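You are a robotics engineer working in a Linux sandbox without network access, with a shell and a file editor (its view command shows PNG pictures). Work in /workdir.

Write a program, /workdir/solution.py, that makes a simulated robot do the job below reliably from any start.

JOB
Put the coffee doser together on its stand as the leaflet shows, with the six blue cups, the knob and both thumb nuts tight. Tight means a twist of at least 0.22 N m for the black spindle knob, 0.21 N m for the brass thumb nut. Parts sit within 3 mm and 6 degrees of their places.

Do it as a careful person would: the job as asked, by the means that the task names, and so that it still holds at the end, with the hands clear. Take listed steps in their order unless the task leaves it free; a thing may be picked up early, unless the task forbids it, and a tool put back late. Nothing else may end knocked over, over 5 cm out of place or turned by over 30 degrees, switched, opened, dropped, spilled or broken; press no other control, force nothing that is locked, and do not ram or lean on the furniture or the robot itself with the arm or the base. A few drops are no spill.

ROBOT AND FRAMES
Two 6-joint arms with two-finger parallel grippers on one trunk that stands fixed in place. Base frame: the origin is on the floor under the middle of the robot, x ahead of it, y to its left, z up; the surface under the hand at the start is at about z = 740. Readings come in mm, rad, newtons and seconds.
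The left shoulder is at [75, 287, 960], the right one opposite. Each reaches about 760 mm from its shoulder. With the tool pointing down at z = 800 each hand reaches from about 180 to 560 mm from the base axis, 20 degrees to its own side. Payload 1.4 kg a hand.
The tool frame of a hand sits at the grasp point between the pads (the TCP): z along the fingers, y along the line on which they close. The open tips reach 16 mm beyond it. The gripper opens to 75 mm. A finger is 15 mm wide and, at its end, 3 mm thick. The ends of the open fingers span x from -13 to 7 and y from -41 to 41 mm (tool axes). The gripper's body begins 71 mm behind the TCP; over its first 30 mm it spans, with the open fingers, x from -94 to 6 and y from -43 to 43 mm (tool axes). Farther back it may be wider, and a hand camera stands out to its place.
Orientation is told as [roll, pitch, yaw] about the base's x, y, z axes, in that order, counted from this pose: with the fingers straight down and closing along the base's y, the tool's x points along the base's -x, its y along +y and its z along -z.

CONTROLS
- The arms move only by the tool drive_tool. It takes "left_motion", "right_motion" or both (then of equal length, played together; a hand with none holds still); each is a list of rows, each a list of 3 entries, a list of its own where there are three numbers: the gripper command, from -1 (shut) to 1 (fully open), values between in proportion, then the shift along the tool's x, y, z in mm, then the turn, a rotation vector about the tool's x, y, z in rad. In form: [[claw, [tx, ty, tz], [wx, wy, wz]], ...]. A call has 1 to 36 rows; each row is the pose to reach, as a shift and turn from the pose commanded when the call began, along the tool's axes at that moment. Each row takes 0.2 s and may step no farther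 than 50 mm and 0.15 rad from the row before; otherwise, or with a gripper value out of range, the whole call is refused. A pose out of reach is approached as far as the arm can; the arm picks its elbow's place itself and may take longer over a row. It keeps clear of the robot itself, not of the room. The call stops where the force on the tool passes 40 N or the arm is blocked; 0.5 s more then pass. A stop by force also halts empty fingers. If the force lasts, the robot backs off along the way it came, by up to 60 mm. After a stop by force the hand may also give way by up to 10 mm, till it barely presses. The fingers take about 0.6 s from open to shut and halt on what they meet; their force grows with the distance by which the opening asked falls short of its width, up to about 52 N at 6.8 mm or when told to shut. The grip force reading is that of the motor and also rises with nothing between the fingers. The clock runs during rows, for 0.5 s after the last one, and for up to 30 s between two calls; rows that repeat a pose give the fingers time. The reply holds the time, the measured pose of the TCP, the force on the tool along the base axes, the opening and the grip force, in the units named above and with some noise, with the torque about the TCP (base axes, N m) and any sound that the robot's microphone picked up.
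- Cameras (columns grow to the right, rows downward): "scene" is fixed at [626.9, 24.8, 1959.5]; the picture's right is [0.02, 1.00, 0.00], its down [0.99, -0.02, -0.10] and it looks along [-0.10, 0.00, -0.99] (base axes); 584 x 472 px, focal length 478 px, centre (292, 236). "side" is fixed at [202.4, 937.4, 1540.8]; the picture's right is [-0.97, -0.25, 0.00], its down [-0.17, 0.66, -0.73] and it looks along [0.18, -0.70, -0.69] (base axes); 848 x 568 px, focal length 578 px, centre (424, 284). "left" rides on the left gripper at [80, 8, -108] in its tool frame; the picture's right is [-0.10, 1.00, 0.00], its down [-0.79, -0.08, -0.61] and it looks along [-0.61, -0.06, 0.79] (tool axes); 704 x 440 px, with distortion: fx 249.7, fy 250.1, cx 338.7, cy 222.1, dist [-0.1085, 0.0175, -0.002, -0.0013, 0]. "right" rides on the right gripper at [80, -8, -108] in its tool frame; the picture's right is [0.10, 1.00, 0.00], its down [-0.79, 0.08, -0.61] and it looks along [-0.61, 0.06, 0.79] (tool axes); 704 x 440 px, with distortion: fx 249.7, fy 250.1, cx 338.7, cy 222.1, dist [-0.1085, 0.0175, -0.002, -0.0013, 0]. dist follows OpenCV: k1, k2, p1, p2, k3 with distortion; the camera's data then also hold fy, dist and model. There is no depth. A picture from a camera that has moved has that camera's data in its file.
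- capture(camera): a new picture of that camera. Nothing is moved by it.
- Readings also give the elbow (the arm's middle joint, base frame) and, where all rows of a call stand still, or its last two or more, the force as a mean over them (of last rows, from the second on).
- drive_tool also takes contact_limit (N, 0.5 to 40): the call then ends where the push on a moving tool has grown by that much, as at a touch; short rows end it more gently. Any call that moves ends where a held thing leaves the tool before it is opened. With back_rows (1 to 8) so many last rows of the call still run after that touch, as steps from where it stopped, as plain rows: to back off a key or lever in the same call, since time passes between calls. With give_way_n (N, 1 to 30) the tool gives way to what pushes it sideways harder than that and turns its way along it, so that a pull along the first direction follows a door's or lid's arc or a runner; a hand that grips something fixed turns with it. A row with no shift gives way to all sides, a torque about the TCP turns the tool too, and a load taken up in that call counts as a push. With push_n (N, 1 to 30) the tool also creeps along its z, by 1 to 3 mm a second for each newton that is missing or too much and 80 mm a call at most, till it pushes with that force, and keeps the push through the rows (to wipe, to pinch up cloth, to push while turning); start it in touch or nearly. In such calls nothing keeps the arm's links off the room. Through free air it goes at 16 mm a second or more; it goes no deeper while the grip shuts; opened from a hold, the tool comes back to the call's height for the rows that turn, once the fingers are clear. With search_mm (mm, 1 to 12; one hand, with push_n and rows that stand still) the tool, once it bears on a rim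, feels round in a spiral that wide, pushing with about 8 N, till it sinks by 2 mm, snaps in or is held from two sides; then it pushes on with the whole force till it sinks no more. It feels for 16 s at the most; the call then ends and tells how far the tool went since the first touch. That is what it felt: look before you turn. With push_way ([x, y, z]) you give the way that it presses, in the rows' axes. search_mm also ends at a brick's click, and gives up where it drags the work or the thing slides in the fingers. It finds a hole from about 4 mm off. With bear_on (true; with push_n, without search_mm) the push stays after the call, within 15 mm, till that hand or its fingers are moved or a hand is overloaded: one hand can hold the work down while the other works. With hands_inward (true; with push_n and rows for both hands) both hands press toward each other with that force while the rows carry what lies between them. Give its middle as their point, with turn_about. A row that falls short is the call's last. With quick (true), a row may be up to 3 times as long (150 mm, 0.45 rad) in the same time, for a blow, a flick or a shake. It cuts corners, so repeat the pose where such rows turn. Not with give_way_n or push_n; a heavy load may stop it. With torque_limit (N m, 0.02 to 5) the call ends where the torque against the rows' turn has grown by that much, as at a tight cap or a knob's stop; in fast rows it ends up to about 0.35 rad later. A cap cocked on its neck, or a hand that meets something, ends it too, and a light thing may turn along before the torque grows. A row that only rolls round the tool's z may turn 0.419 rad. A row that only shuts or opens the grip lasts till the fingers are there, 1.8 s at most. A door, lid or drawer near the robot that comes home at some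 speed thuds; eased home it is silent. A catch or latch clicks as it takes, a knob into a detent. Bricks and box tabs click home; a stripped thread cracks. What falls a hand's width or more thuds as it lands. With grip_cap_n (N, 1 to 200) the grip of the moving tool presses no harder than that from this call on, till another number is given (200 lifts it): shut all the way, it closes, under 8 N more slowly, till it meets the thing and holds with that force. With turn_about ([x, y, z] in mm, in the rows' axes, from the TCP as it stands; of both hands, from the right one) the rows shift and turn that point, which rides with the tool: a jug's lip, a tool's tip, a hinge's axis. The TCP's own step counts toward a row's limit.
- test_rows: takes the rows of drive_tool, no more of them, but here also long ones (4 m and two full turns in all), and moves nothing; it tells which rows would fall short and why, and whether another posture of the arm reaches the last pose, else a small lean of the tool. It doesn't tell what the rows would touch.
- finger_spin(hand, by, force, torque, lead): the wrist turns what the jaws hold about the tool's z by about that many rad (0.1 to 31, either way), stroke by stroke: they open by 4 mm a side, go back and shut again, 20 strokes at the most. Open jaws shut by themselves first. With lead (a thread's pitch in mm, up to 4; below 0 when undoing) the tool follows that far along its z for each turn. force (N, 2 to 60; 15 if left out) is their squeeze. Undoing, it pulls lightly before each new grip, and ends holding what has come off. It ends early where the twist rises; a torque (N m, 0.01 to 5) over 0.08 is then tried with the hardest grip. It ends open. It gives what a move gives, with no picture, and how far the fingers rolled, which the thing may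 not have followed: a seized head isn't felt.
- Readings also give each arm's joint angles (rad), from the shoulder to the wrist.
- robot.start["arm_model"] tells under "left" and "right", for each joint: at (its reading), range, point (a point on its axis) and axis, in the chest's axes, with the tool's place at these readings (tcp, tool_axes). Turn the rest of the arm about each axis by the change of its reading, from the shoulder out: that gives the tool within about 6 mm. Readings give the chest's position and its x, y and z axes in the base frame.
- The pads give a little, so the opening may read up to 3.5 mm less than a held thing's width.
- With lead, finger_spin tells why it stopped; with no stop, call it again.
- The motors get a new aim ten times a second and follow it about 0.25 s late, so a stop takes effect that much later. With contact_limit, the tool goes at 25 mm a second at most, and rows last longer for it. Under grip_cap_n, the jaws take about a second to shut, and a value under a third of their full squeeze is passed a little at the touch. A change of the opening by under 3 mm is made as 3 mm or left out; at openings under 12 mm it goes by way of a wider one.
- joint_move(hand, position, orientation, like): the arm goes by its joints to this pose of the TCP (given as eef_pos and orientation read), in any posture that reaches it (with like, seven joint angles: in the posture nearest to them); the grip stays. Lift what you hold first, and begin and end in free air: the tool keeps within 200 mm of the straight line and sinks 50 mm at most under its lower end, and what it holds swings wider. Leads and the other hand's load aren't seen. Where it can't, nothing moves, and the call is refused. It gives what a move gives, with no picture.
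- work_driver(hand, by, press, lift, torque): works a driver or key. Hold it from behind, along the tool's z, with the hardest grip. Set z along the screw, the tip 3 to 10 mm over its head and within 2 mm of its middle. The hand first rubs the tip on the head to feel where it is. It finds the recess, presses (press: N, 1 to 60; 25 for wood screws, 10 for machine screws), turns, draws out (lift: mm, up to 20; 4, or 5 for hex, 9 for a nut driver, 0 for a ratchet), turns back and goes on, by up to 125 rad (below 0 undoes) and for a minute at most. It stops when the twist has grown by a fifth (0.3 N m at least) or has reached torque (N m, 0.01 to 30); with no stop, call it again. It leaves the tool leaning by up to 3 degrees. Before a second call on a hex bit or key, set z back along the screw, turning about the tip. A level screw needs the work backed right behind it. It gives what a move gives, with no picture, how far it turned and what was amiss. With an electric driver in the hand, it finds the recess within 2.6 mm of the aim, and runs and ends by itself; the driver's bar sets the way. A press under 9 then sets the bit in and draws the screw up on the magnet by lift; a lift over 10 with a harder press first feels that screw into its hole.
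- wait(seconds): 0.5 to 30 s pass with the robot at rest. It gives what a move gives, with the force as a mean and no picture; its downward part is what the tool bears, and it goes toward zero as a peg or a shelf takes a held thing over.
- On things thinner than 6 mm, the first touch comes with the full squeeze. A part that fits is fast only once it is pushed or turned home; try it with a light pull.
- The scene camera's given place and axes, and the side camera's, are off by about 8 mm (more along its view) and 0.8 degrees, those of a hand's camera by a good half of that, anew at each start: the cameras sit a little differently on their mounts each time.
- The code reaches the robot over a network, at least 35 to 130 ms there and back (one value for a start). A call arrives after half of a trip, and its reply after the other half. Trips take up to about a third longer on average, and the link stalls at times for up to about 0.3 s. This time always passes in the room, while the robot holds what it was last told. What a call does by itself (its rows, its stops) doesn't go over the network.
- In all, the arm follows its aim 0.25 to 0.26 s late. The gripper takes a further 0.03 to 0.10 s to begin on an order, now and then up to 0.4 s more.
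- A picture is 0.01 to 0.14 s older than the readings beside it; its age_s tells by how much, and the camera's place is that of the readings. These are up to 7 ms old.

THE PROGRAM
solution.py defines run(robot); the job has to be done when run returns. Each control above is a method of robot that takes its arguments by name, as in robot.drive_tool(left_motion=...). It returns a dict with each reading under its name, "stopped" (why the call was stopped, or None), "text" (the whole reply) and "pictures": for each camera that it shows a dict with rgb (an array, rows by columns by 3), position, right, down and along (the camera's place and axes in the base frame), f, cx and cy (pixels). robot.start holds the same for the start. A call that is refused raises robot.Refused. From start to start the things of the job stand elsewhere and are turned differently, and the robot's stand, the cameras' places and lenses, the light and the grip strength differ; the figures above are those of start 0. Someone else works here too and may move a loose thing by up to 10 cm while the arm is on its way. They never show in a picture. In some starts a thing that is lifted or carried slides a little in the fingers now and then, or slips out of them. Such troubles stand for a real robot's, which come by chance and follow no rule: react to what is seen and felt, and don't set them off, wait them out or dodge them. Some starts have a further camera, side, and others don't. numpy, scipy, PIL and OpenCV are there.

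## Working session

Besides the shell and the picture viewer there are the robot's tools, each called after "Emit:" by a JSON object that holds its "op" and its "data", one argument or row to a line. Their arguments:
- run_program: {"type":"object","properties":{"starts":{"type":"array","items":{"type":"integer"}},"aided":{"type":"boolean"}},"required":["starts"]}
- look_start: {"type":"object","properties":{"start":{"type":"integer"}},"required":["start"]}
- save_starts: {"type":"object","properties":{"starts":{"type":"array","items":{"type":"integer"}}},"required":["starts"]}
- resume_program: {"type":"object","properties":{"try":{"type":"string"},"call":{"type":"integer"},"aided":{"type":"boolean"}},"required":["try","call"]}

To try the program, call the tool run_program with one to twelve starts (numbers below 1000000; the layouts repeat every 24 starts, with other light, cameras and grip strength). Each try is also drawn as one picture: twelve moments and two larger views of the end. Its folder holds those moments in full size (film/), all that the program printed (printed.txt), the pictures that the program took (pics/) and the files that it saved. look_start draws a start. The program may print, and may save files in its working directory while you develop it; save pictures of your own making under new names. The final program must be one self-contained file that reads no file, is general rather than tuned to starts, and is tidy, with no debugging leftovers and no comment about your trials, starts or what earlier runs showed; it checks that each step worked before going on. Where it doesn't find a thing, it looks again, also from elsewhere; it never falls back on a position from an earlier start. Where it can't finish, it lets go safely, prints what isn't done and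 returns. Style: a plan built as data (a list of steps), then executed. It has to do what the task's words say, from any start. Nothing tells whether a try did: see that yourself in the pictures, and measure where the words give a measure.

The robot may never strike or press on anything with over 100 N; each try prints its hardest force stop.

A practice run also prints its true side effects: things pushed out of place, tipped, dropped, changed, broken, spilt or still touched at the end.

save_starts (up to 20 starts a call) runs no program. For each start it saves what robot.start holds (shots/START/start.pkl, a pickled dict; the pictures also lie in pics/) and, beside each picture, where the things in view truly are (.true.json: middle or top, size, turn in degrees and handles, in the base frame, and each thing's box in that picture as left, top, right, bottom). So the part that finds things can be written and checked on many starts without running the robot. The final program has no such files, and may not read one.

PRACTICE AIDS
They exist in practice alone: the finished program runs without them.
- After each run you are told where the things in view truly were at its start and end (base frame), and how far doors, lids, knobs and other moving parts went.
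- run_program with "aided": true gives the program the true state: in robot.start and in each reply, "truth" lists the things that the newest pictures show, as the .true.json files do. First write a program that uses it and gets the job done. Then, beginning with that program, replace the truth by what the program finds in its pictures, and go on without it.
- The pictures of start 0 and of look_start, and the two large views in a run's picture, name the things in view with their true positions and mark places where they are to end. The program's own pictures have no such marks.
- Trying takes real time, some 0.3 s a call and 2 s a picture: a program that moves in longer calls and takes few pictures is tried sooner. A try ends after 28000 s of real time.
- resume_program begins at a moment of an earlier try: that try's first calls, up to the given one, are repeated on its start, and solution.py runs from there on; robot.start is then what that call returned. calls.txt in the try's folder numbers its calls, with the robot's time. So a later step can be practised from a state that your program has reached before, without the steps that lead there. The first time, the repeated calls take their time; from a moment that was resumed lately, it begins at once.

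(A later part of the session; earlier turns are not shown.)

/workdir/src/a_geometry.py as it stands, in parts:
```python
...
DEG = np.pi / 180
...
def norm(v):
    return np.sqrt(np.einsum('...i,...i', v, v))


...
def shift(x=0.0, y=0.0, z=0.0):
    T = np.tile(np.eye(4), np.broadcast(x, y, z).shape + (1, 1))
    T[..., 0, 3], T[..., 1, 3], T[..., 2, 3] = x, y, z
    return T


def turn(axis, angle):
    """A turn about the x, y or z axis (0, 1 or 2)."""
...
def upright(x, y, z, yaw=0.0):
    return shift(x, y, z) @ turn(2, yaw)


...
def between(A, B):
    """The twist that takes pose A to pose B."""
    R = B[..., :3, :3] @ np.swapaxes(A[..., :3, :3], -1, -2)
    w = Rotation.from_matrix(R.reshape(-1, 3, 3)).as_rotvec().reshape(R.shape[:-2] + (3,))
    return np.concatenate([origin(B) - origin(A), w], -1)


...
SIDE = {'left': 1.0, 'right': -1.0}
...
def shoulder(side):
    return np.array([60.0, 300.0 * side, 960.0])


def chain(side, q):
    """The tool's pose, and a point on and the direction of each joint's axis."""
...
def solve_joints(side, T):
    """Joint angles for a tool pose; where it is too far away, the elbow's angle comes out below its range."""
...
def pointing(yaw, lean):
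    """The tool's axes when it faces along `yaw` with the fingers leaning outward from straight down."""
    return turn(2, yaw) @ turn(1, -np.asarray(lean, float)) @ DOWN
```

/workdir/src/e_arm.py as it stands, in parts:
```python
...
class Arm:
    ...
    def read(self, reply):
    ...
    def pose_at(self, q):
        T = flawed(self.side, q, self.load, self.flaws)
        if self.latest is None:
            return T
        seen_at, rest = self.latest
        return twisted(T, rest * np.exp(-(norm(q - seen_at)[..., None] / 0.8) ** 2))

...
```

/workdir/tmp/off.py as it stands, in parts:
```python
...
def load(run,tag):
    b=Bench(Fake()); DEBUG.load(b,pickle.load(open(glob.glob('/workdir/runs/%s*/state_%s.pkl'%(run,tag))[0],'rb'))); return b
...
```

Emit:
{"op": "run_program", "data": {
  "starts": [212]
}}

```text
start 212: the program ran to its end; ended at 112 s after 113 calls; force stops 0; side effects: none; picture: runs/035_start212/film.png
truly, at the start (base frame, mm): white wear plate middle [558.0, 350.0, 751.0], turned -70.0 degrees; cup rotor middle [366.0, 314.0, 758.0], turned -76.0 degrees; blue dosing cup middle [297.0, -219.0, 762.0], turned 19.0 degrees; blue dosing cup middle [480.0, -272.0, 762.0], turned 74.0 degrees; blue dosing cup middle [697.0, -69.0, 762.0], turned 169.0 degrees; blue dosing cup middle [304.0, -15.0, 762.0], turned -170.0 degrees; blue dosing cup middle [644.0, -181.0, 762.0], turned 64.0 degrees; blue dosing cup middle [624.0, -342.0, 762.0], turned 14.0 degrees; gold top disc middle [480.0, 517.0, 752.0], turned -95.0 degrees; black spacer middle [358.0, 41.0, 762.0], turned 163.0 degrees; black spacer middle [369.0, 147.0, 762.0], turned 37.0 degrees; hopper bridge middle [502.0, -74.0, 746.0], turned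 0.0 degrees; clear hopper middle [664.0, 74.0, 782.0], turned -79.0 degrees; hopper lid middle [453.0, -353.0, 755.0], turned -178.0 degrees; black spindle knob middle [331.0, -127.0, 751.0], turned 28.0 degrees; brass thumb nut middle [305.0, 57.0, 747.0], turned -86.0 degrees
truly, at the end (base frame, mm): white wear plate middle [558.0, 350.0, 751.0], turned -70.0 degrees; cup rotor middle [366.0, 314.0, 758.0], turned -76.0 degrees; blue dosing cup middle [297.0, -219.0, 762.0], turned 19.0 degrees; blue dosing cup middle [480.0, -272.0, 762.0], turned 74.0 degrees; blue dosing cup middle [697.0, -69.0, 762.0], turned 169.0 degrees; blue dosing cup middle [304.0, -15.0, 762.0], turned -170.0 degrees; blue dosing cup middle [644.0, -181.0, 762.0], turned 64.0 degrees; blue dosing cup middle [624.0, -342.0, 762.0], turned 14.0 degrees; gold top disc middle [480.0, 517.0, 752.0], turned -95.0 degrees; black spacer middle [358.0, 41.0, 762.0], turned 163.0 degrees; black spacer middle [369.0, 147.0, 762.0], turned 37.0 degrees; hopper bridge middle [502.0, -74.0, 746.0], turned 0.0 degrees; clear hopper middle [664.0, 74.0, 782.0], turned -79.0 degrees; hopper lid middle [453.0, -353.0, 755.0], turned -178.0 degrees; black spindle knob middle [331.0, -127.0, 751.0], turned 28.0 degrees; brass thumb nut middle [305.0, 57.0, 747.0], turned -86.0 degrees
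```

```bash
cd /workdir; grep -E "^[lr] az" runs/035_start212/log.txt | cut -c1-170 | awk 'NR%2==0'
```

```text
l az -28 z 942 lean 44 yaw 23 read limit 624.0 model -13 tq 0.24 robot (np.int64(4), 'the arm is stretched', '4.0', '0.0')
l az -31 z 762 lean 49 yaw -32 read limit 667.0 model -11 tq 0.24 robot (np.int64(4), 'the arm is stretched', '4.0', '0.0')
l az 23 z 780 lean 47 yaw 15 read limit 676.0 model -10 tq 0.24 robot (np.int64(4), 'the arm is stretched', '4.0', '0.0')
l az -20 z 888 lean 47 yaw -11 read limit 666.0 model -13 tq 0.24 robot (np.int64(4), 'the arm is stretched', '4.0', '0.0')
l az -7 z 937 lean 59 yaw -14 read limit 695.0 model -11 tq 0.24 robot (np.int64(4), 'the arm is stretched', '4.0', '0.0')
l az -0 z 938 lean 26 yaw 12 read limit 553.0 model -12 tq 0.24 robot (np.int64(4), "the arm can't take that pose from this p", '4.0', '0.0')
l az -32 z 767 lean 31 yaw -35 read limit 605.0 model -13 tq 0.24 robot (np.int64(4), 'the arm is stretched', '3.0', '0.0')
l az -1 z 796 lean 19 yaw 8 read limit 568.0 model -11 tq 0.24 robot (np.int64(4), "the arm can't take that pose from this p", '5.0', '0.0')
l az 1 z 777 lean 45 yaw 43 read limit 636.0 model -10 tq 0.24 robot (np.int64(4), 'the arm is stretched', '5.0', '0.0')
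l az -15 z 959 lean 60 yaw -4 read limit 696.0 model -12 tq 0.24 robot (np.int64(4), 'the arm is stretched', '3.0', '0.0')
l az -2 z 906 lean 48 yaw 43 read limit 624.0 model -11 tq 0.24 robot (np.int64(4), 'the arm is stretched', '5.0', '0.0')
l az 24 z 932 lean 61 yaw 46 read limit 650.0 model -10 tq 0.24 robot (np.int64(4), 'the arm is stretched', '4.0', '0.0')
l az -6 z 803 lean 53 yaw 42 read limit 657.0 model -10 tq 0.24 robot (np.int64(4), 'the arm is stretched', '4.0', '0.0')
l az 22 z 905 lean 44 yaw -47 read limit 601.0 model -12 tq 0.24 robot (np.int64(4), "the arm can't take that pose from this p", '4.0', '0.0')
l az -35 z 769 lean 55 yaw -43 read limit 661.0 model -10 tq 0.24 robot (np.int64(4), 'the arm is stretched', '4.0', '0.0')
l az 8 z 805 lean 57 yaw -27 read limit 694.0 model -9 tq 0.24 robot (np.int64(4), 'the arm is stretched', '4.0', '0.0')
l az -28 z 870 lean 29 yaw -9 read limit 592.0 model -13 tq 0.24 robot (np.int64(4), "the arm can't take that pose from this p", '4.0', '0.0')
l az -11 z 877 lean 55 yaw -35 read limit 667.0 model -11 tq 0.24 robot (np.int64(6), 'the arm is stretched', '5.0', '0.0')
l az -36 z 781 lean 56 yaw -44 read limit 662.0 model -10 tq 0.24 robot (np.int64(4), 'the arm is stretched', '3.0', '0.0')
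r az 25 z 818 lean 28 yaw 36 read limit 586.0 model None tq 0.58 robot (np.int64(4), "the arm can't take that pose from this p", '4.0', '0.0')
r az -4 z 792 lean 56 yaw 31 read limit 688.0 model None tq 0.46 robot (np.int64(4), 'the arm is stretched', '5.0', '0.0')
r az 31 z 806 lean 22 yaw 17 read limit 575.0 model None tq 0.57 robot (np.int64(4), "the arm can't take that pose from this p", '4.0', '0.0')
r az 11 z 874 lean 24 yaw 3 read limit 572.0 model None tq 0.60 robot (np.int64(4), "the arm can't take that pose from this p", '4.0', '0.0')
r az -25 z 913 lean 61 yaw 9 read limit 712.0 model None tq 0.52 robot (np.int64(4), 'the arm is stretched', '5.0', '0.0')
r az 13 z 878 lean 60 yaw -43 read limit 668.0 model None tq 0.60 robot (np.int64(4), 'the arm is stretched', '4.0', '0.0')
r az 32 z 852 lean 58 yaw 27 read limit 695.0 model None tq 0.44 robot (np.int64(4), 'the arm is stretched', '4.0', '0.0')
r az 31 z 885 lean 38 yaw -34 read limit 611.0 model None tq 0.56 robot (np.int64(4), 'the arm is stretched', '4.0', '0.0')
r az -12 z 921 lean 38 yaw 49 read limit 574.0 model None tq 0.62 robot (np.int64(4), "the arm can't take that pose from this p", '4.0', '0.0')
r az 28 z 879 lean 46 yaw 41 read limit 626.0 model None tq 0.54 robot (np.int64(6), 'the arm is stretched', '5.0', '0.0')
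r az 40 z 915 lean 38 yaw -8 read limit 619.0 model None tq 0.54 robot (np.int64(4), 'the arm is stretched', '4.0', '0.0')
r az 27 z 821 lean 52 yaw -27 read limit 680.0 model None tq 0.57 robot (np.int64(4), 'the arm is stretched', '4.0', '0.0')
r az 1 z 755 lean 50 yaw 35 read limit 664.0 model None tq 0.50 robot (np.int64(4), 'the arm is stretched', '4.0', '0.0')
r az 30 z 842 lean 61 yaw 47 read limit 663.0 model None tq 0.40 robot (np.int64(4), 'the arm is stretched', '4.0', '0.0')
r az 31 z 899 lean 29 yaw 27 read limit 576.0 model None tq 0.57 robot (np.int64(4), "the arm can't take that pose from this p", '4.0', '0.0')
r az 6 z 843 lean 35 yaw 9 read limit 626.0 model None tq 0.58 robot (np.int64(4), 'the arm is stretched', '5.0', '0.0')
r az 12 z 924 lean 40 yaw 31 read limit 607.0 model None tq 0.57 robot (np.int64(4), "the arm can't take that pose from this p", '4.0', '0.0')
r az 24 z 845 lean 43 yaw -37 read limit 631.0 model None tq 0.57 robot (np.int64(4), 'the arm is stretched', '3.0', '0.0')
```

```bash
cd /workdir; cat > tmp/q4.py <<'E'
exec(open('/workdir/tmp/off.py').read())
np.set_printoptions(precision=0,linewidth=200,suppress=True)
for f in sorted(glob.glob('runs/0[23]*/state_ready.pkl')):
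    run=f.split('/')[1]
    try: b=load(run,'ready')
    except Exception as e: continue
    o=[]
    for arm in b.arms:
        T=upright(*shoulder(arm.side)[:2],0,-arm.side*0.4)@shift(660,0,765)@pointing(0,55*DEG); q=solve_joints(arm.side,T)
        e=between(T,arm.pose_at(q)); R=turn(2,-arm.side*0.4)[:3,:3]; o+= [np.r_[R.T@e[:3],R.T@e[3:]*1e3]]
    print(run,*o)
D=[]
for f in glob.glob('runs/028*/drives.pkl'):
    for d in pickle.load(open(f,'rb')):
        if d['n']<330 and d['wrench'] is None:
            s=SIDE[d['hand']]; e=between(chain(s,d['path'][-1])[0],chain(s,d['q'])[0]); D.append([norm(e[:3]),norm(e[3:])*1e3])
np.set_printoptions(precision=1); print(np.percentile(D,[50,75,90,95,99,100],axis=0).T)
E
python3 tmp/q4.py
```

```text
023_start0 [-13.  -4.   8.   3. -42.  10.] [ -8.   4. -11. -65.  44.  31.]
023_start1 [-8. -9. -3. 42.  9. 23.] [-13.  -8. -10.   5.  45.  33.]
023_start19 [ -4.  -3.   1.  59.  -2. -15.] [-7. -1. -0.  8. -8. 16.]
028_start194 [ -5. -24.  -1. -52.   2.  30.] [-23. -17.  -5.  14.  16. -11.]
028_start195 [ -1.   5.   3.  34. -20.  18.] [  4.   8.  -1.  19. -11.  -6.]
028_start196 [-12.   7.   7. -43. -37.  15.] [  5.  11. -10.  32.  39. -38.]
028_start197 [ 12.   2. -12. -37.  57.  -7.] [  3. -18.  -7. -18.  24.   3.]
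028_start198 [-27.  20.  -8.  14.  24.  28.] [ -3.  24. -12. -12.  52.   1.]
028_start201 [  1.  -9.   1.  83.  -5. -43.] [ -5.  -9.  -8. -35.  30.  -2.]
028_start202 [-11.   3.  -6.  35.  21. -43.] [-10.   1. -11.   9.  41.  10.]
028_start204 [ -1. -18. -11.  -9.  48. -23.] [-22. -19.  -7. -11.  23. -26.]
028_start206 [ -1.   9.  -2.  51.   5. -38.] [ 5.  2. -3. -4.  5. 32.]
028_start211 [ -1.  -2.   1.  58.  -8. -20.] [ -4.  -3.  -1.   3. -10.  14.]
028_start212 [  4.  -1. -12. -24.  54.  50.] [ -5. -11.   3.  10. -24.  39.]
028_start214 [ -9.   1.   7. -25. -39.   6.] [  2.  -4. -14. -36.  64.  26.]
035_start212 [  4.  -1. -11. -24.  52.  49.] [ -6. -10.   2.  10. -21.  39.]
[[ 2.1  3.3  4.6  5.9  8.9 42.8]
 [ 6.1  9.3 12.6 15.3 21.8 33.1]]
```

```bash
cd /workdir; wc -l src/*.py; cat src/a_geometry.py src/b_solids.py src/c_parts.py
```

```text
  158 src/a_geometry.py
  137 src/b_solids.py
  123 src/c_parts.py
  319 src/d_vision.py
  218 src/e_arm.py
  197 src/f_bench.py
  222 src/g_planner.py
   79 src/h_skills.py
  235 src/i_handling.py
  112 src/j_screwing.py
   92 src/k_plan.py
 1892 total
"""Puts the coffee doser together on its stand.

Parts are found by matching edge and colour models to the pictures.  Each arm is calibrated against the stand with
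its own camera.  PLAN lists the leaflet's steps; `run` carries them out one by one and checks each of them.
Lengths are in mm and angles in rad.  A pose is a 4 x 4 matrix; a twist is a shift and a rotation vector.
"""
from collections import namedtuple
from functools import lru_cache
from itertools import product

import cv2
import numpy as np
from scipy.spatial import ConvexHull
from scipy.spatial.transform import Rotation

TABLE = 740.0
DEG = np.pi / 180
UP = np.array([0.0, 0.0, 1.0])


# ---------------------------------------------------------------- poses

def norm(v):
    return np.sqrt(np.einsum('...i,...i', v, v))


def unit(v):
    return np.asarray(v, float) / (norm(v)[..., None] + 1e-12)


def wrap(angle, period=2 * np.pi):
    return (angle + period / 2) % period - period / 2


def shift(x=0.0, y=0.0, z=0.0):
    T = np.tile(np.eye(4), np.broadcast(x, y, z).shape + (1, 1))
    T[..., 0, 3], T[..., 1, 3], T[..., 2, 3] = x, y, z
    return T


def turn(axis, angle):
    """A turn about the x, y or z axis (0, 1 or 2)."""
    T = np.tile(np.eye(4), np.shape(angle) + (1, 1))
    i, j = (axis + 1) % 3, (axis + 2) % 3
    T[..., i, i] = T[..., j, j] = np.cos(angle)
    T[..., j, i] = np.sin(angle)
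    T[..., i, j] = -np.sin(angle)
    return T


def upright(x, y, z, yaw=0.0):
    return shift(x, y, z) @ turn(2, yaw)


def frame(position, axes):
    T = shift(*position)
    T[:3, :3] = axes
    return T


def inv(T):
    return np.linalg.inv(T)


def apply(T, points):
    return np.asarray(points, float) @ np.swapaxes(T[..., :3, :3], -1, -2) + T[..., None, :3, 3]


def origin(T):
    return T[..., :3, 3]


def yaw_of(T):
    return np.arctan2(T[..., 1, 0] - T[..., 0, 1], T[..., 0, 0] + T[..., 1, 1])


def tilt_of(T):
    return np.arccos(np.clip(T[..., 2, 2], -1, 1))


def twisted(T, twist):
    """The pose shifted, and turned about its own origin, along the outer axes."""
    twist = np.asarray(twist, float)
    R = Rotation.from_rotvec(twist[..., 3:].reshape(-1, 3)).as_matrix().reshape(twist.shape[:-1] + (3, 3))
    out = np.tile(np.eye(4), np.broadcast_shapes(T.shape[:-2], twist.shape[:-1]) + (1, 1))
    out[..., :3, :3], out[..., :3, 3] = R @ T[..., :3, :3], origin(T) + twist[..., :3]
    return out


def between(A, B):
    """The twist that takes pose A to pose B."""
    R = B[..., :3, :3] @ np.swapaxes(A[..., :3, :3], -1, -2)
    w = Rotation.from_matrix(R.reshape(-1, 3, 3)).as_rotvec().reshape(R.shape[:-2] + (3,))
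    return np.concatenate([origin(B) - origin(A), w], -1)


def spread(*sigmas):
    return np.diag(np.square(np.array(sigmas, float)) + 1e-12)


# ---------------------------------------------------------------- kinematics

SIDE = {'left': 1.0, 'right': -1.0}
DOWN = np.diag([-1.0, 1.0, -1.0, 1.0])
JOINT_LOW = np.array([-2.583, -1.535, 0.30, -1.535, 0.035, -2.059])
JOINT_HIGH = np.array([3.019, 2.059, 3.054, 1.535, 3.106, 2.059])
UPPER_ARM, FOREARM, FOREARM_BEND, WRIST = 264.0, np.hypot(245, 60), np.arctan2(60, 245), 74.0
TOOL = DOWN @ shift(44, 0, 166.3)


def shoulder(side):
    return np.array([60.0, 300.0 * side, 960.0])


def chain(side, q):
    """The tool's pose, and a point on and the direction of each joint's axis."""
    q, quarter = np.moveaxis(np.asarray(q, float), -1, 0), np.pi / 2
    T1 = shift(*shoulder(side)) @ turn(2, -side * q[0])
    T2 = T1 @ shift(x=20) @ turn(1, q[1])
    T3 = T2 @ shift(z=UPPER_ARM) @ turn(1, q[2] - quarter)
    T4 = T3 @ shift(245, 0, 60) @ turn(1, q[3] - quarter)
    T5 = T4 @ shift(z=-WRIST) @ turn(0, side * (q[4] - quarter))
    T6 = T5 @ turn(2, side * q[5])
    points = np.stack([origin(T) for T in (T1, T2, T3, T4, T5, T6)], -2)
    axes = [-side * T1[..., :3, 2], T2[..., :3, 1], T3[..., :3, 1], T4[..., :3, 1], side * T5[..., :3, 0],
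            side * T6[..., :3, 2]]
    return T6 @ TOOL, points, np.stack(axes, -2)


def jacobian(side, q, point):
    _, points, axes = chain(side, q)
    return np.swapaxes(np.concatenate([np.cross(axes, point[..., None, :] - points), axes], -1), -1, -2)


def solve_joints(side, T):
    """Joint angles for a tool pose; where it is too far away, the elbow's angle comes out below its range."""
    T = T @ inv(TOOL)
    x, y, z = np.moveaxis(origin(T) - shoulder(side), -1, 0)
    azimuth = np.arctan2(y, x)
    M = turn(2, -azimuth) @ T
    pitch = np.arctan2(M[..., 0, 2], M[..., 2, 2])
    r, z = np.hypot(x, y) - 20 + WRIST * np.sin(pitch), z + WRIST * np.cos(pitch)
    c = np.clip((r * r + z * z - UPPER_ARM ** 2 - FOREARM ** 2) / (2 * UPPER_ARM * FOREARM), -1, 1)
    q2 = np.arctan2(r, z) - np.arctan2(FOREARM * np.sqrt(1 - c * c), UPPER_ARM + FOREARM * c)
    q3 = np.arccos(c) + FOREARM_BEND
    q5 = np.pi / 2 - side * np.arcsin(np.clip(M[..., 1, 2], -1, 1))
    q6 = side * np.arctan2(M[..., 1, 0], M[..., 1, 1])
    return np.stack([-side * azimuth, q2, q3, pitch - q2 - q3 + np.pi, q5, q6], -1)


def joint_margin(q):
    """How far the joints are from their limits, and the elbow from being straight."""
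    return np.minimum(np.minimum(q - JOINT_LOW, JOINT_HIGH - q).min(-1), 0.6 * (q[..., 2] - 0.42))


def pointing(yaw, lean):
    """The tool's axes when it faces along `yaw` with the fingers leaning outward from straight down."""
    return turn(2, yaw) @ turn(1, -np.asarray(lean, float)) @ DOWN


# ---------------------------------------------------------------- solids

def segment(a, b, step):
    a, b = np.asarray(a, float), np.asarray(b, float)
    n = max(2, int(norm(b - a) / step + 0.37))
    return a + (np.arange(n)[:, None] + 0.5) / n * (b - a), np.tile(unit(b - a), (n, 1))


def ring(radius, n=6, start=0.0):
    a = start + np.arange(n) * 2 * np.pi / n
    return radius * np.c_[np.cos(a), np.sin(a)]


def box(x0, x1, y0, y1):
    return [(x0, y0), (x1, y0), (x1, y1), (x0, y1)]


def clip_rays(distance, rate, near=0.0, far=1.0):
    """The stretch of each ray that lies behind all of some planes."""
    rate = np.where(np.abs(rate) < 1e-9, 1e-9, rate)
    t = -distance / rate
    return (np.maximum(near, np.where(rate < 0, t, -np.inf).max(1)),
            np.minimum(far, np.where(rate > 0, t, np.inf).min(1)))


class Round:
    """A cylinder or cone along z with through holes.  `show` names the edges that show: bottom, top, sides."""

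    def __init__(self, z0, z1, r0, r1=None, at=(0, 0), holes=(), show='bts'):
        self.z0, self.z1, self.r0, self.r1 = z0, z1, r0, r0 if r1 is None else r1
        self.at, self.holes, self.show = np.array(at, float), holes, show
        self.slope = (self.r1 - r0) / (z1 - z0)
        self.reach = norm(self.at) + max(r0, self.r1)

    def radius(self, z):
        return self.r0 + self.slope * (z - self.z0)

    def edges(self, eye, step):
        out = []
        for key, z in (('b', self.z0), ('t', self.z1)):
            if key in self.show:
                u = ring(1, max(12, int(2 * np.pi * self.radius(z) / step + 0.37)))
                out.append((np.c_[self.at + self.radius(z) * u, np.full(len(u), z)], np.c_[-u[:, 1], u[:, 0], 0 * u[:, 0]]))
        d = eye[:2] - self.at
        k = self.radius(eye[2]) / (norm(d) + 1e-9)
        if 's' in self.show and abs(k) < 1:
            for a in np.arctan2(d[1], d[0]) + np.arccos(k) * np.array([1, -1]):
                u = np.array([np.cos(a), np.sin(a)])
                out.append(segment([*(self.at + self.r0 * u), self.z0], [*(self.at + self.r1 * u), self.z1], step))
        return out + [e for hole in self.holes for e in hole.edges(eye, step)]

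    def sideways(self, P):
        return norm(P[..., :2] - self.at) - self.radius(np.clip(P[..., 2], self.z0, self.z1))

    def distance(self, P):
        side, high = self.sideways(P), np.maximum(self.z0 - P[..., 2], P[..., 2] - self.z1)
        return np.hypot(np.maximum(side, 0), np.maximum(high, 0)) + np.minimum(np.maximum(side, high), 0)

    def stretch(self, P, D, near, far, skin):
        r, dr = self.radius(P[:, 2]) - skin, self.slope * D[:, 2]
        p, d = P[:, :2] - self.at, D[:, :2]
        a = np.maximum((d * d).sum(1) - dr * dr, 1e-6)
        b, c = (p * d).sum(1) - r * dr, (p * p).sum(1) - r * r
        root = np.sqrt(np.maximum(b * b - a * c, 0))
        return np.maximum(near, (-b - root) / a), np.minimum(far, (-b + root) / a)

    def blocks(self, P, D, skin=0.3):
        """Which of the rays from P to P + D pass through the solid."""
        near, far = clip_rays(np.c_[self.z0 - P[:, 2], P[:, 2] - self.z1] + skin, np.c_[-D[:, 2], D[:, 2]])
        near, far = self.stretch(P, D, near, far, skin)
        hit = near < far
        i = np.flatnonzero(hit)
        for hole in self.holes if len(i) else ():
            enters, leaves = (hole.sideways(P[i] + t[i, None] * D[i]) < skin for t in (near, far))
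            hit[i[enters & leaves]] = False
        return hit


class Prism(Round):
    """A convex outline, counter-clockwise, raised along z."""

    def __init__(self, z0, z1, corners, holes=(), show='bts'):
        self.z0, self.z1, self.corners, self.holes, self.show = z0, z1, np.array(corners, float), holes, show
        along = unit(np.roll(self.corners, -1, 0) - self.corners)
        self.normals = np.c_[along[:, 1], -along[:, 0]]
        self.offsets = (self.normals * self.corners).sum(1)
        self.reach = norm(self.corners).max()

    def edges(self, eye, step):
        out = []
        for a, b in zip(self.corners, np.roll(self.corners, -1, 0)):
            out += [segment([*a, z], [*b, z], step) for key, z in (('b', self.z0), ('t', self.z1)) if key in self.show]
            if 's' in self.show:
                out.append(segment([*a, self.z0], [*a, self.z1], step))
        return out + [e for hole in self.holes for e in hole.edges(eye, step)]

    def sideways(self, P):
        return (P[..., :2] @ self.normals.T - self.offsets).max(-1)

    def stretch(self, P, D, near, far, skin):
        return clip_rays(P[:, :2] @ self.normals.T - self.offsets + skin, D[:, :2] @ self.normals.T, near, far)


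class Hull:
    """The convex hull of some points."""

    def __init__(self, points):
        hull = ConvexHull(np.array(points, float))
        self.planes, self.facets = hull.equations, hull.points[hull.simplices]

    def blocks(self, P, D, skin=-0.5):
        near, far = clip_rays(P @ self.planes[:, :3].T + self.planes[:, 3] + skin, D @ self.planes[:, :3].T)
        return near < far

    def surface(self, step):
        points = []
        for a, b, c in self.facets:
            n = int(max(norm(b - a), norm(c - a), norm(c - b)) / step * 1.5) + 1
            points += [a + (i * (b - a) + j * (c - a)) / n for i in range(n + 1) for j in range(n + 1 - i)]
        points = np.vstack([self.facets.reshape(-1, 3), points])
        return points[np.unique(np.round(points / step), axis=0, return_index=True)[1]]


def hidden(solids, P, eye):
    hit = np.zeros(len(P), bool)
    for solid in solids:
        hit |= solid.blocks(P, eye - P)
    return hit


def outline(solids, eye, step):
    """Points on the edges that are seen from `eye`, and the edges' directions there."""
    P, T = (np.vstack(a) for a in zip(*[e for solid in solids for e in solid.edges(eye, step)]))
    seen = ~hidden(solids, P, eye)
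    return P[seen], T[seen]


# ---------------------------------------------------------------- the things on the table

# period: the turn after which it looks the same (0 if round).  count: how many there are.
Kind = namedtuple('Kind', 'solids colour period count')
POSTS = [(52.0, 97.0), (52.0, -97.0)]
POCKETS = ring(52.0)
HEXAGON = ring(1.0, start=30 * DEG)

KINDS = {
    'stand': Kind([
        Prism(0, 11.6, box(-94.5, 94.5, -129.6, 129.6)),
        Prism(11.0, 12.0, box(-91.5, -79.5, -49.8, 49.8), show='t'),
        Round(11.6, 45.0, 75.9, holes=[Round(0, 45.0, 13.6, at=(-52.4, 0), show='t')]),
        Round(45.0, 51.7, 3.8, at=(0, 60.0), show='ts'),
        Round(45.0, 65.3, 9.6, show='ts'),
        Prism(65.3, 111.2, 9.3 * HEXAGON, show='ts'),
        Round(111.2, 129.2, 4.8, show='ts'),
        *[Round(11.6, 57.6, 10.8, at=post) for post in POSTS],
        *[Round(57.6, 128.0, 3.9, at=post, show='ts') for post in POSTS]], 'grey', 2 * np.pi, 1),
    'platform': Kind([Prism(830.0, 895.0, box(-200.0, 162.0, -445.0, 445.0))], 'black', 2 * np.pi, 0),
    'leaflet': Kind([Prism(-210.0, 210.0, [(0, 0), (152.0, 0), (151.0, 265.0), (0, 5.0)])], 'white', 2 * np.pi, 1),
    'plate': Kind([
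        Round(0, 9.8, 78.0, holes=[Round(0, 9.8, 13.6, at=(-52.4, 0), show='bt'),
                                   Round(0, 9.8, 4.1, at=(0, 60.0), show='t')]),
        Round(9.8, 22.0, 13.0, holes=[Round(0, 22.0, 9.7, show='t')])], 'white', 2 * np.pi, 1),
    'disc': Kind([
        Round(0, 6.7, 74.0, holes=[Round(0, 6.7, 15.2, at=pocket, show='bt') for pocket in POCKETS]),
        Round(6.7, 24.0, 15.7, holes=[Prism(0, 24.0, 9.7 * HEXAGON, show='t')])], 'gold', np.pi / 3, 1),
    'rotor': Kind([
        Round(0, 7.7, 74.0, holes=[Round(0, 7.7, 15.3, at=pocket, show='bt') for pocket in POCKETS]),
        Round(7.7, 36.0, 18.9, holes=[Prism(0, 36.0, 9.7 * HEXAGON, show='t')])], 'grey', np.pi / 3, 1),
    'bridge': Kind([
        Prism(0, 12.0, [(-109.0, -23.1), (109.0, -23.1), (114.0, -18.1), (114.0, 18.1), (109.0, 23.1), (-109.0, 23.1),
                        (-114.0, 18.1), (-114.0, -18.1)], show='bt',
              holes=[Round(0, 12.0, 14.9, show='bt'), Round(0, 12.0, 4.4, at=(97.0, 0), show='t'),
                     Round(0, 12.0, 4.4, at=(-97.0, 0), show='t')])], 'grey', np.pi, 1),
    'lid': Kind([
        Round(0, 7.0, 35.0, show='bs'),
        Round(7.0, 10.0, 41.5),
        Round(10.0, 18.3, 6.0, show=''),
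        Round(18.3, 31.0, 11.2)], 'black', 0, 1),
    'holder': Kind([
        Prism(0, 3.0, box(-24.0, 24.0, -46.0, 46.0), show='t'),
        Prism(3.0, 19.0, box(-24.5, 24.5, -24.5, 24.5), holes=[Round(0, 19.0, 15.0, show='t')], show='bt')],
        'grey', np.pi, 1),
    'cup': Kind([
        Round(0, 8.0, 14.3, show='bs'),
        Round(8.0, 36.0, 16.4),
        Round(36.0, 44.0, 14.3, holes=[Round(0, 44.0, 11.8, show='t')], show='ts')], 'blue', 0, 6),
    'red cup': Kind([
        Round(0, 8.0, 14.3, show='bs'),
        Round(8.0, 24.0, 16.4),
        Round(24.0, 32.0, 14.3, holes=[Round(0, 32.0, 11.8, show='t')], show='ts')], 'red', 0, 2),
    'knob': Kind([
        Round(0, 7.7, 11.4, show='bs'),
        Round(7.7, 9.5, 18.7, 20.3, show='b'),
        Round(9.5, 20.0, 20.3, show='s'),
        Round(20.0, 21.9, 20.3, 18.7, show='t')], 'black', 0, 1),
    'nut': Kind([
        Round(0, 5.6, 9.0, show='bs'),
        Round(5.6, 15.0, 13.8, holes=[Round(0, 15.0, 4.1, show='t')])], 'gold', 0, 2),
    'spacer': Kind([Round(0, 45.0, 10.6, holes=[Round(0, 45.0, 4.2, show='t')])], 'black', 0, 2),
    'hopper': Kind([
        Round(0, 13.0, 13.5, show='bs'),
        Round(13.0, 31.0, 18.6, show='bs'),
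        Round(31.0, 63.4, 18.6, 40.2, show='s'),
        Round(63.4, 84.0, 40.2)], 'clear', 0, 1),
}


class Thing:
    """Something on the table.  Its state is fixed, loose, held or placed."""

    def __init__(self, name, pose):
        self.name, self.kind, self.pose = name, KINDS[name], pose
        self.state = 'fixed' if name in ('stand', 'platform', 'leaflet', 'holder') else 'loose'
        self.solids = self.kind.solids
        self.low, self.high = min(s.z0 for s in self.solids), max(s.z1 for s in self.solids)
        self.reach, self.waist = max((s.reach, s.z0) for s in self.solids)
        self.size = np.hypot(self.reach, (self.high - self.low) / 2)

    def middle(self):
        return apply(self.pose, [[0, 0, (self.low + self.high) / 2]])[0]

    def local(self, points):
        return apply(inv(self.pose), points)

    def distance(self, points):
        P = self.local(points)
        return np.min([solid.distance(P) for solid in self.solids], 0)

    def hides(self, points, eye):
        to_middle = self.middle() - eye
        near = norm(np.cross(unit(points - eye), to_middle)) < self.size
        hit = np.zeros(len(points), bool)
        if near.any() and self.kind.colour != 'clear':
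            hit[near] = hidden(self.solids, self.local(points[near]), self.local([eye])[0])
        return hit


# ---------------------------------------------------------------- the gripper, in its tool frame

# A finger's corners as x, distance from its inner face, and z.
TIP, KNEE, HEEL = (6.37, 1.91, 13.02), (7.23, 6.25, -14.65), (7.88, 20.58, -50.61)
PAD_BACK, PAD_FRONT, BLADE = (4.71, 0, 14.89), (-7.86, 0, 14.4), (-44.28, 0, -39.81)
FINGER = [Hull([TIP, KNEE, PAD_BACK, PAD_FRONT, (-7.9, 2, 13), (7.2, 0, -14.65), (-27.4, 0, -14.65), (-27.4, 5, -14.65)]),
          Hull([KNEE, HEEL, BLADE, (7.2, 0, -14.65), (-27.4, 0, -14.65), (-27.4, 5, -14.65), (-44.3, 10, -39.8)]
               + [(x, y, -71) for x in (7.9, -60) for y in (0, 20.6)])]
BODY = [Hull(list(product((-94, 8), (-45, 45), (-101, -66)))), Hull(list(product((-80, -8), (-36, 36), (-175, -101))))]
CAMERA_CASE = Hull(list(product((-12, 12), (-12, 12), (-26, -1))))
CAMERA = np.array([[-0.0972, -0.7869, -0.6094, 80], [0.9953, -0.0771, -0.0592, 8], [-0.0004, -0.6123, 0.7906, -108],
                   [0, 0, 0, 1]])


def finger_frames(gap):
    return [shift(y=side * gap / 2) @ np.diag([1, side, 1, 1]) for side in (1.0, -1.0)]


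def nominal_mount(side):
    T = np.diag([1, side, 1, 1]) @ CAMERA @ np.diag([side, 1, 1, 1])
    return frame(origin(T), Rotation.from_matrix(T[:3, :3]).as_matrix())
```

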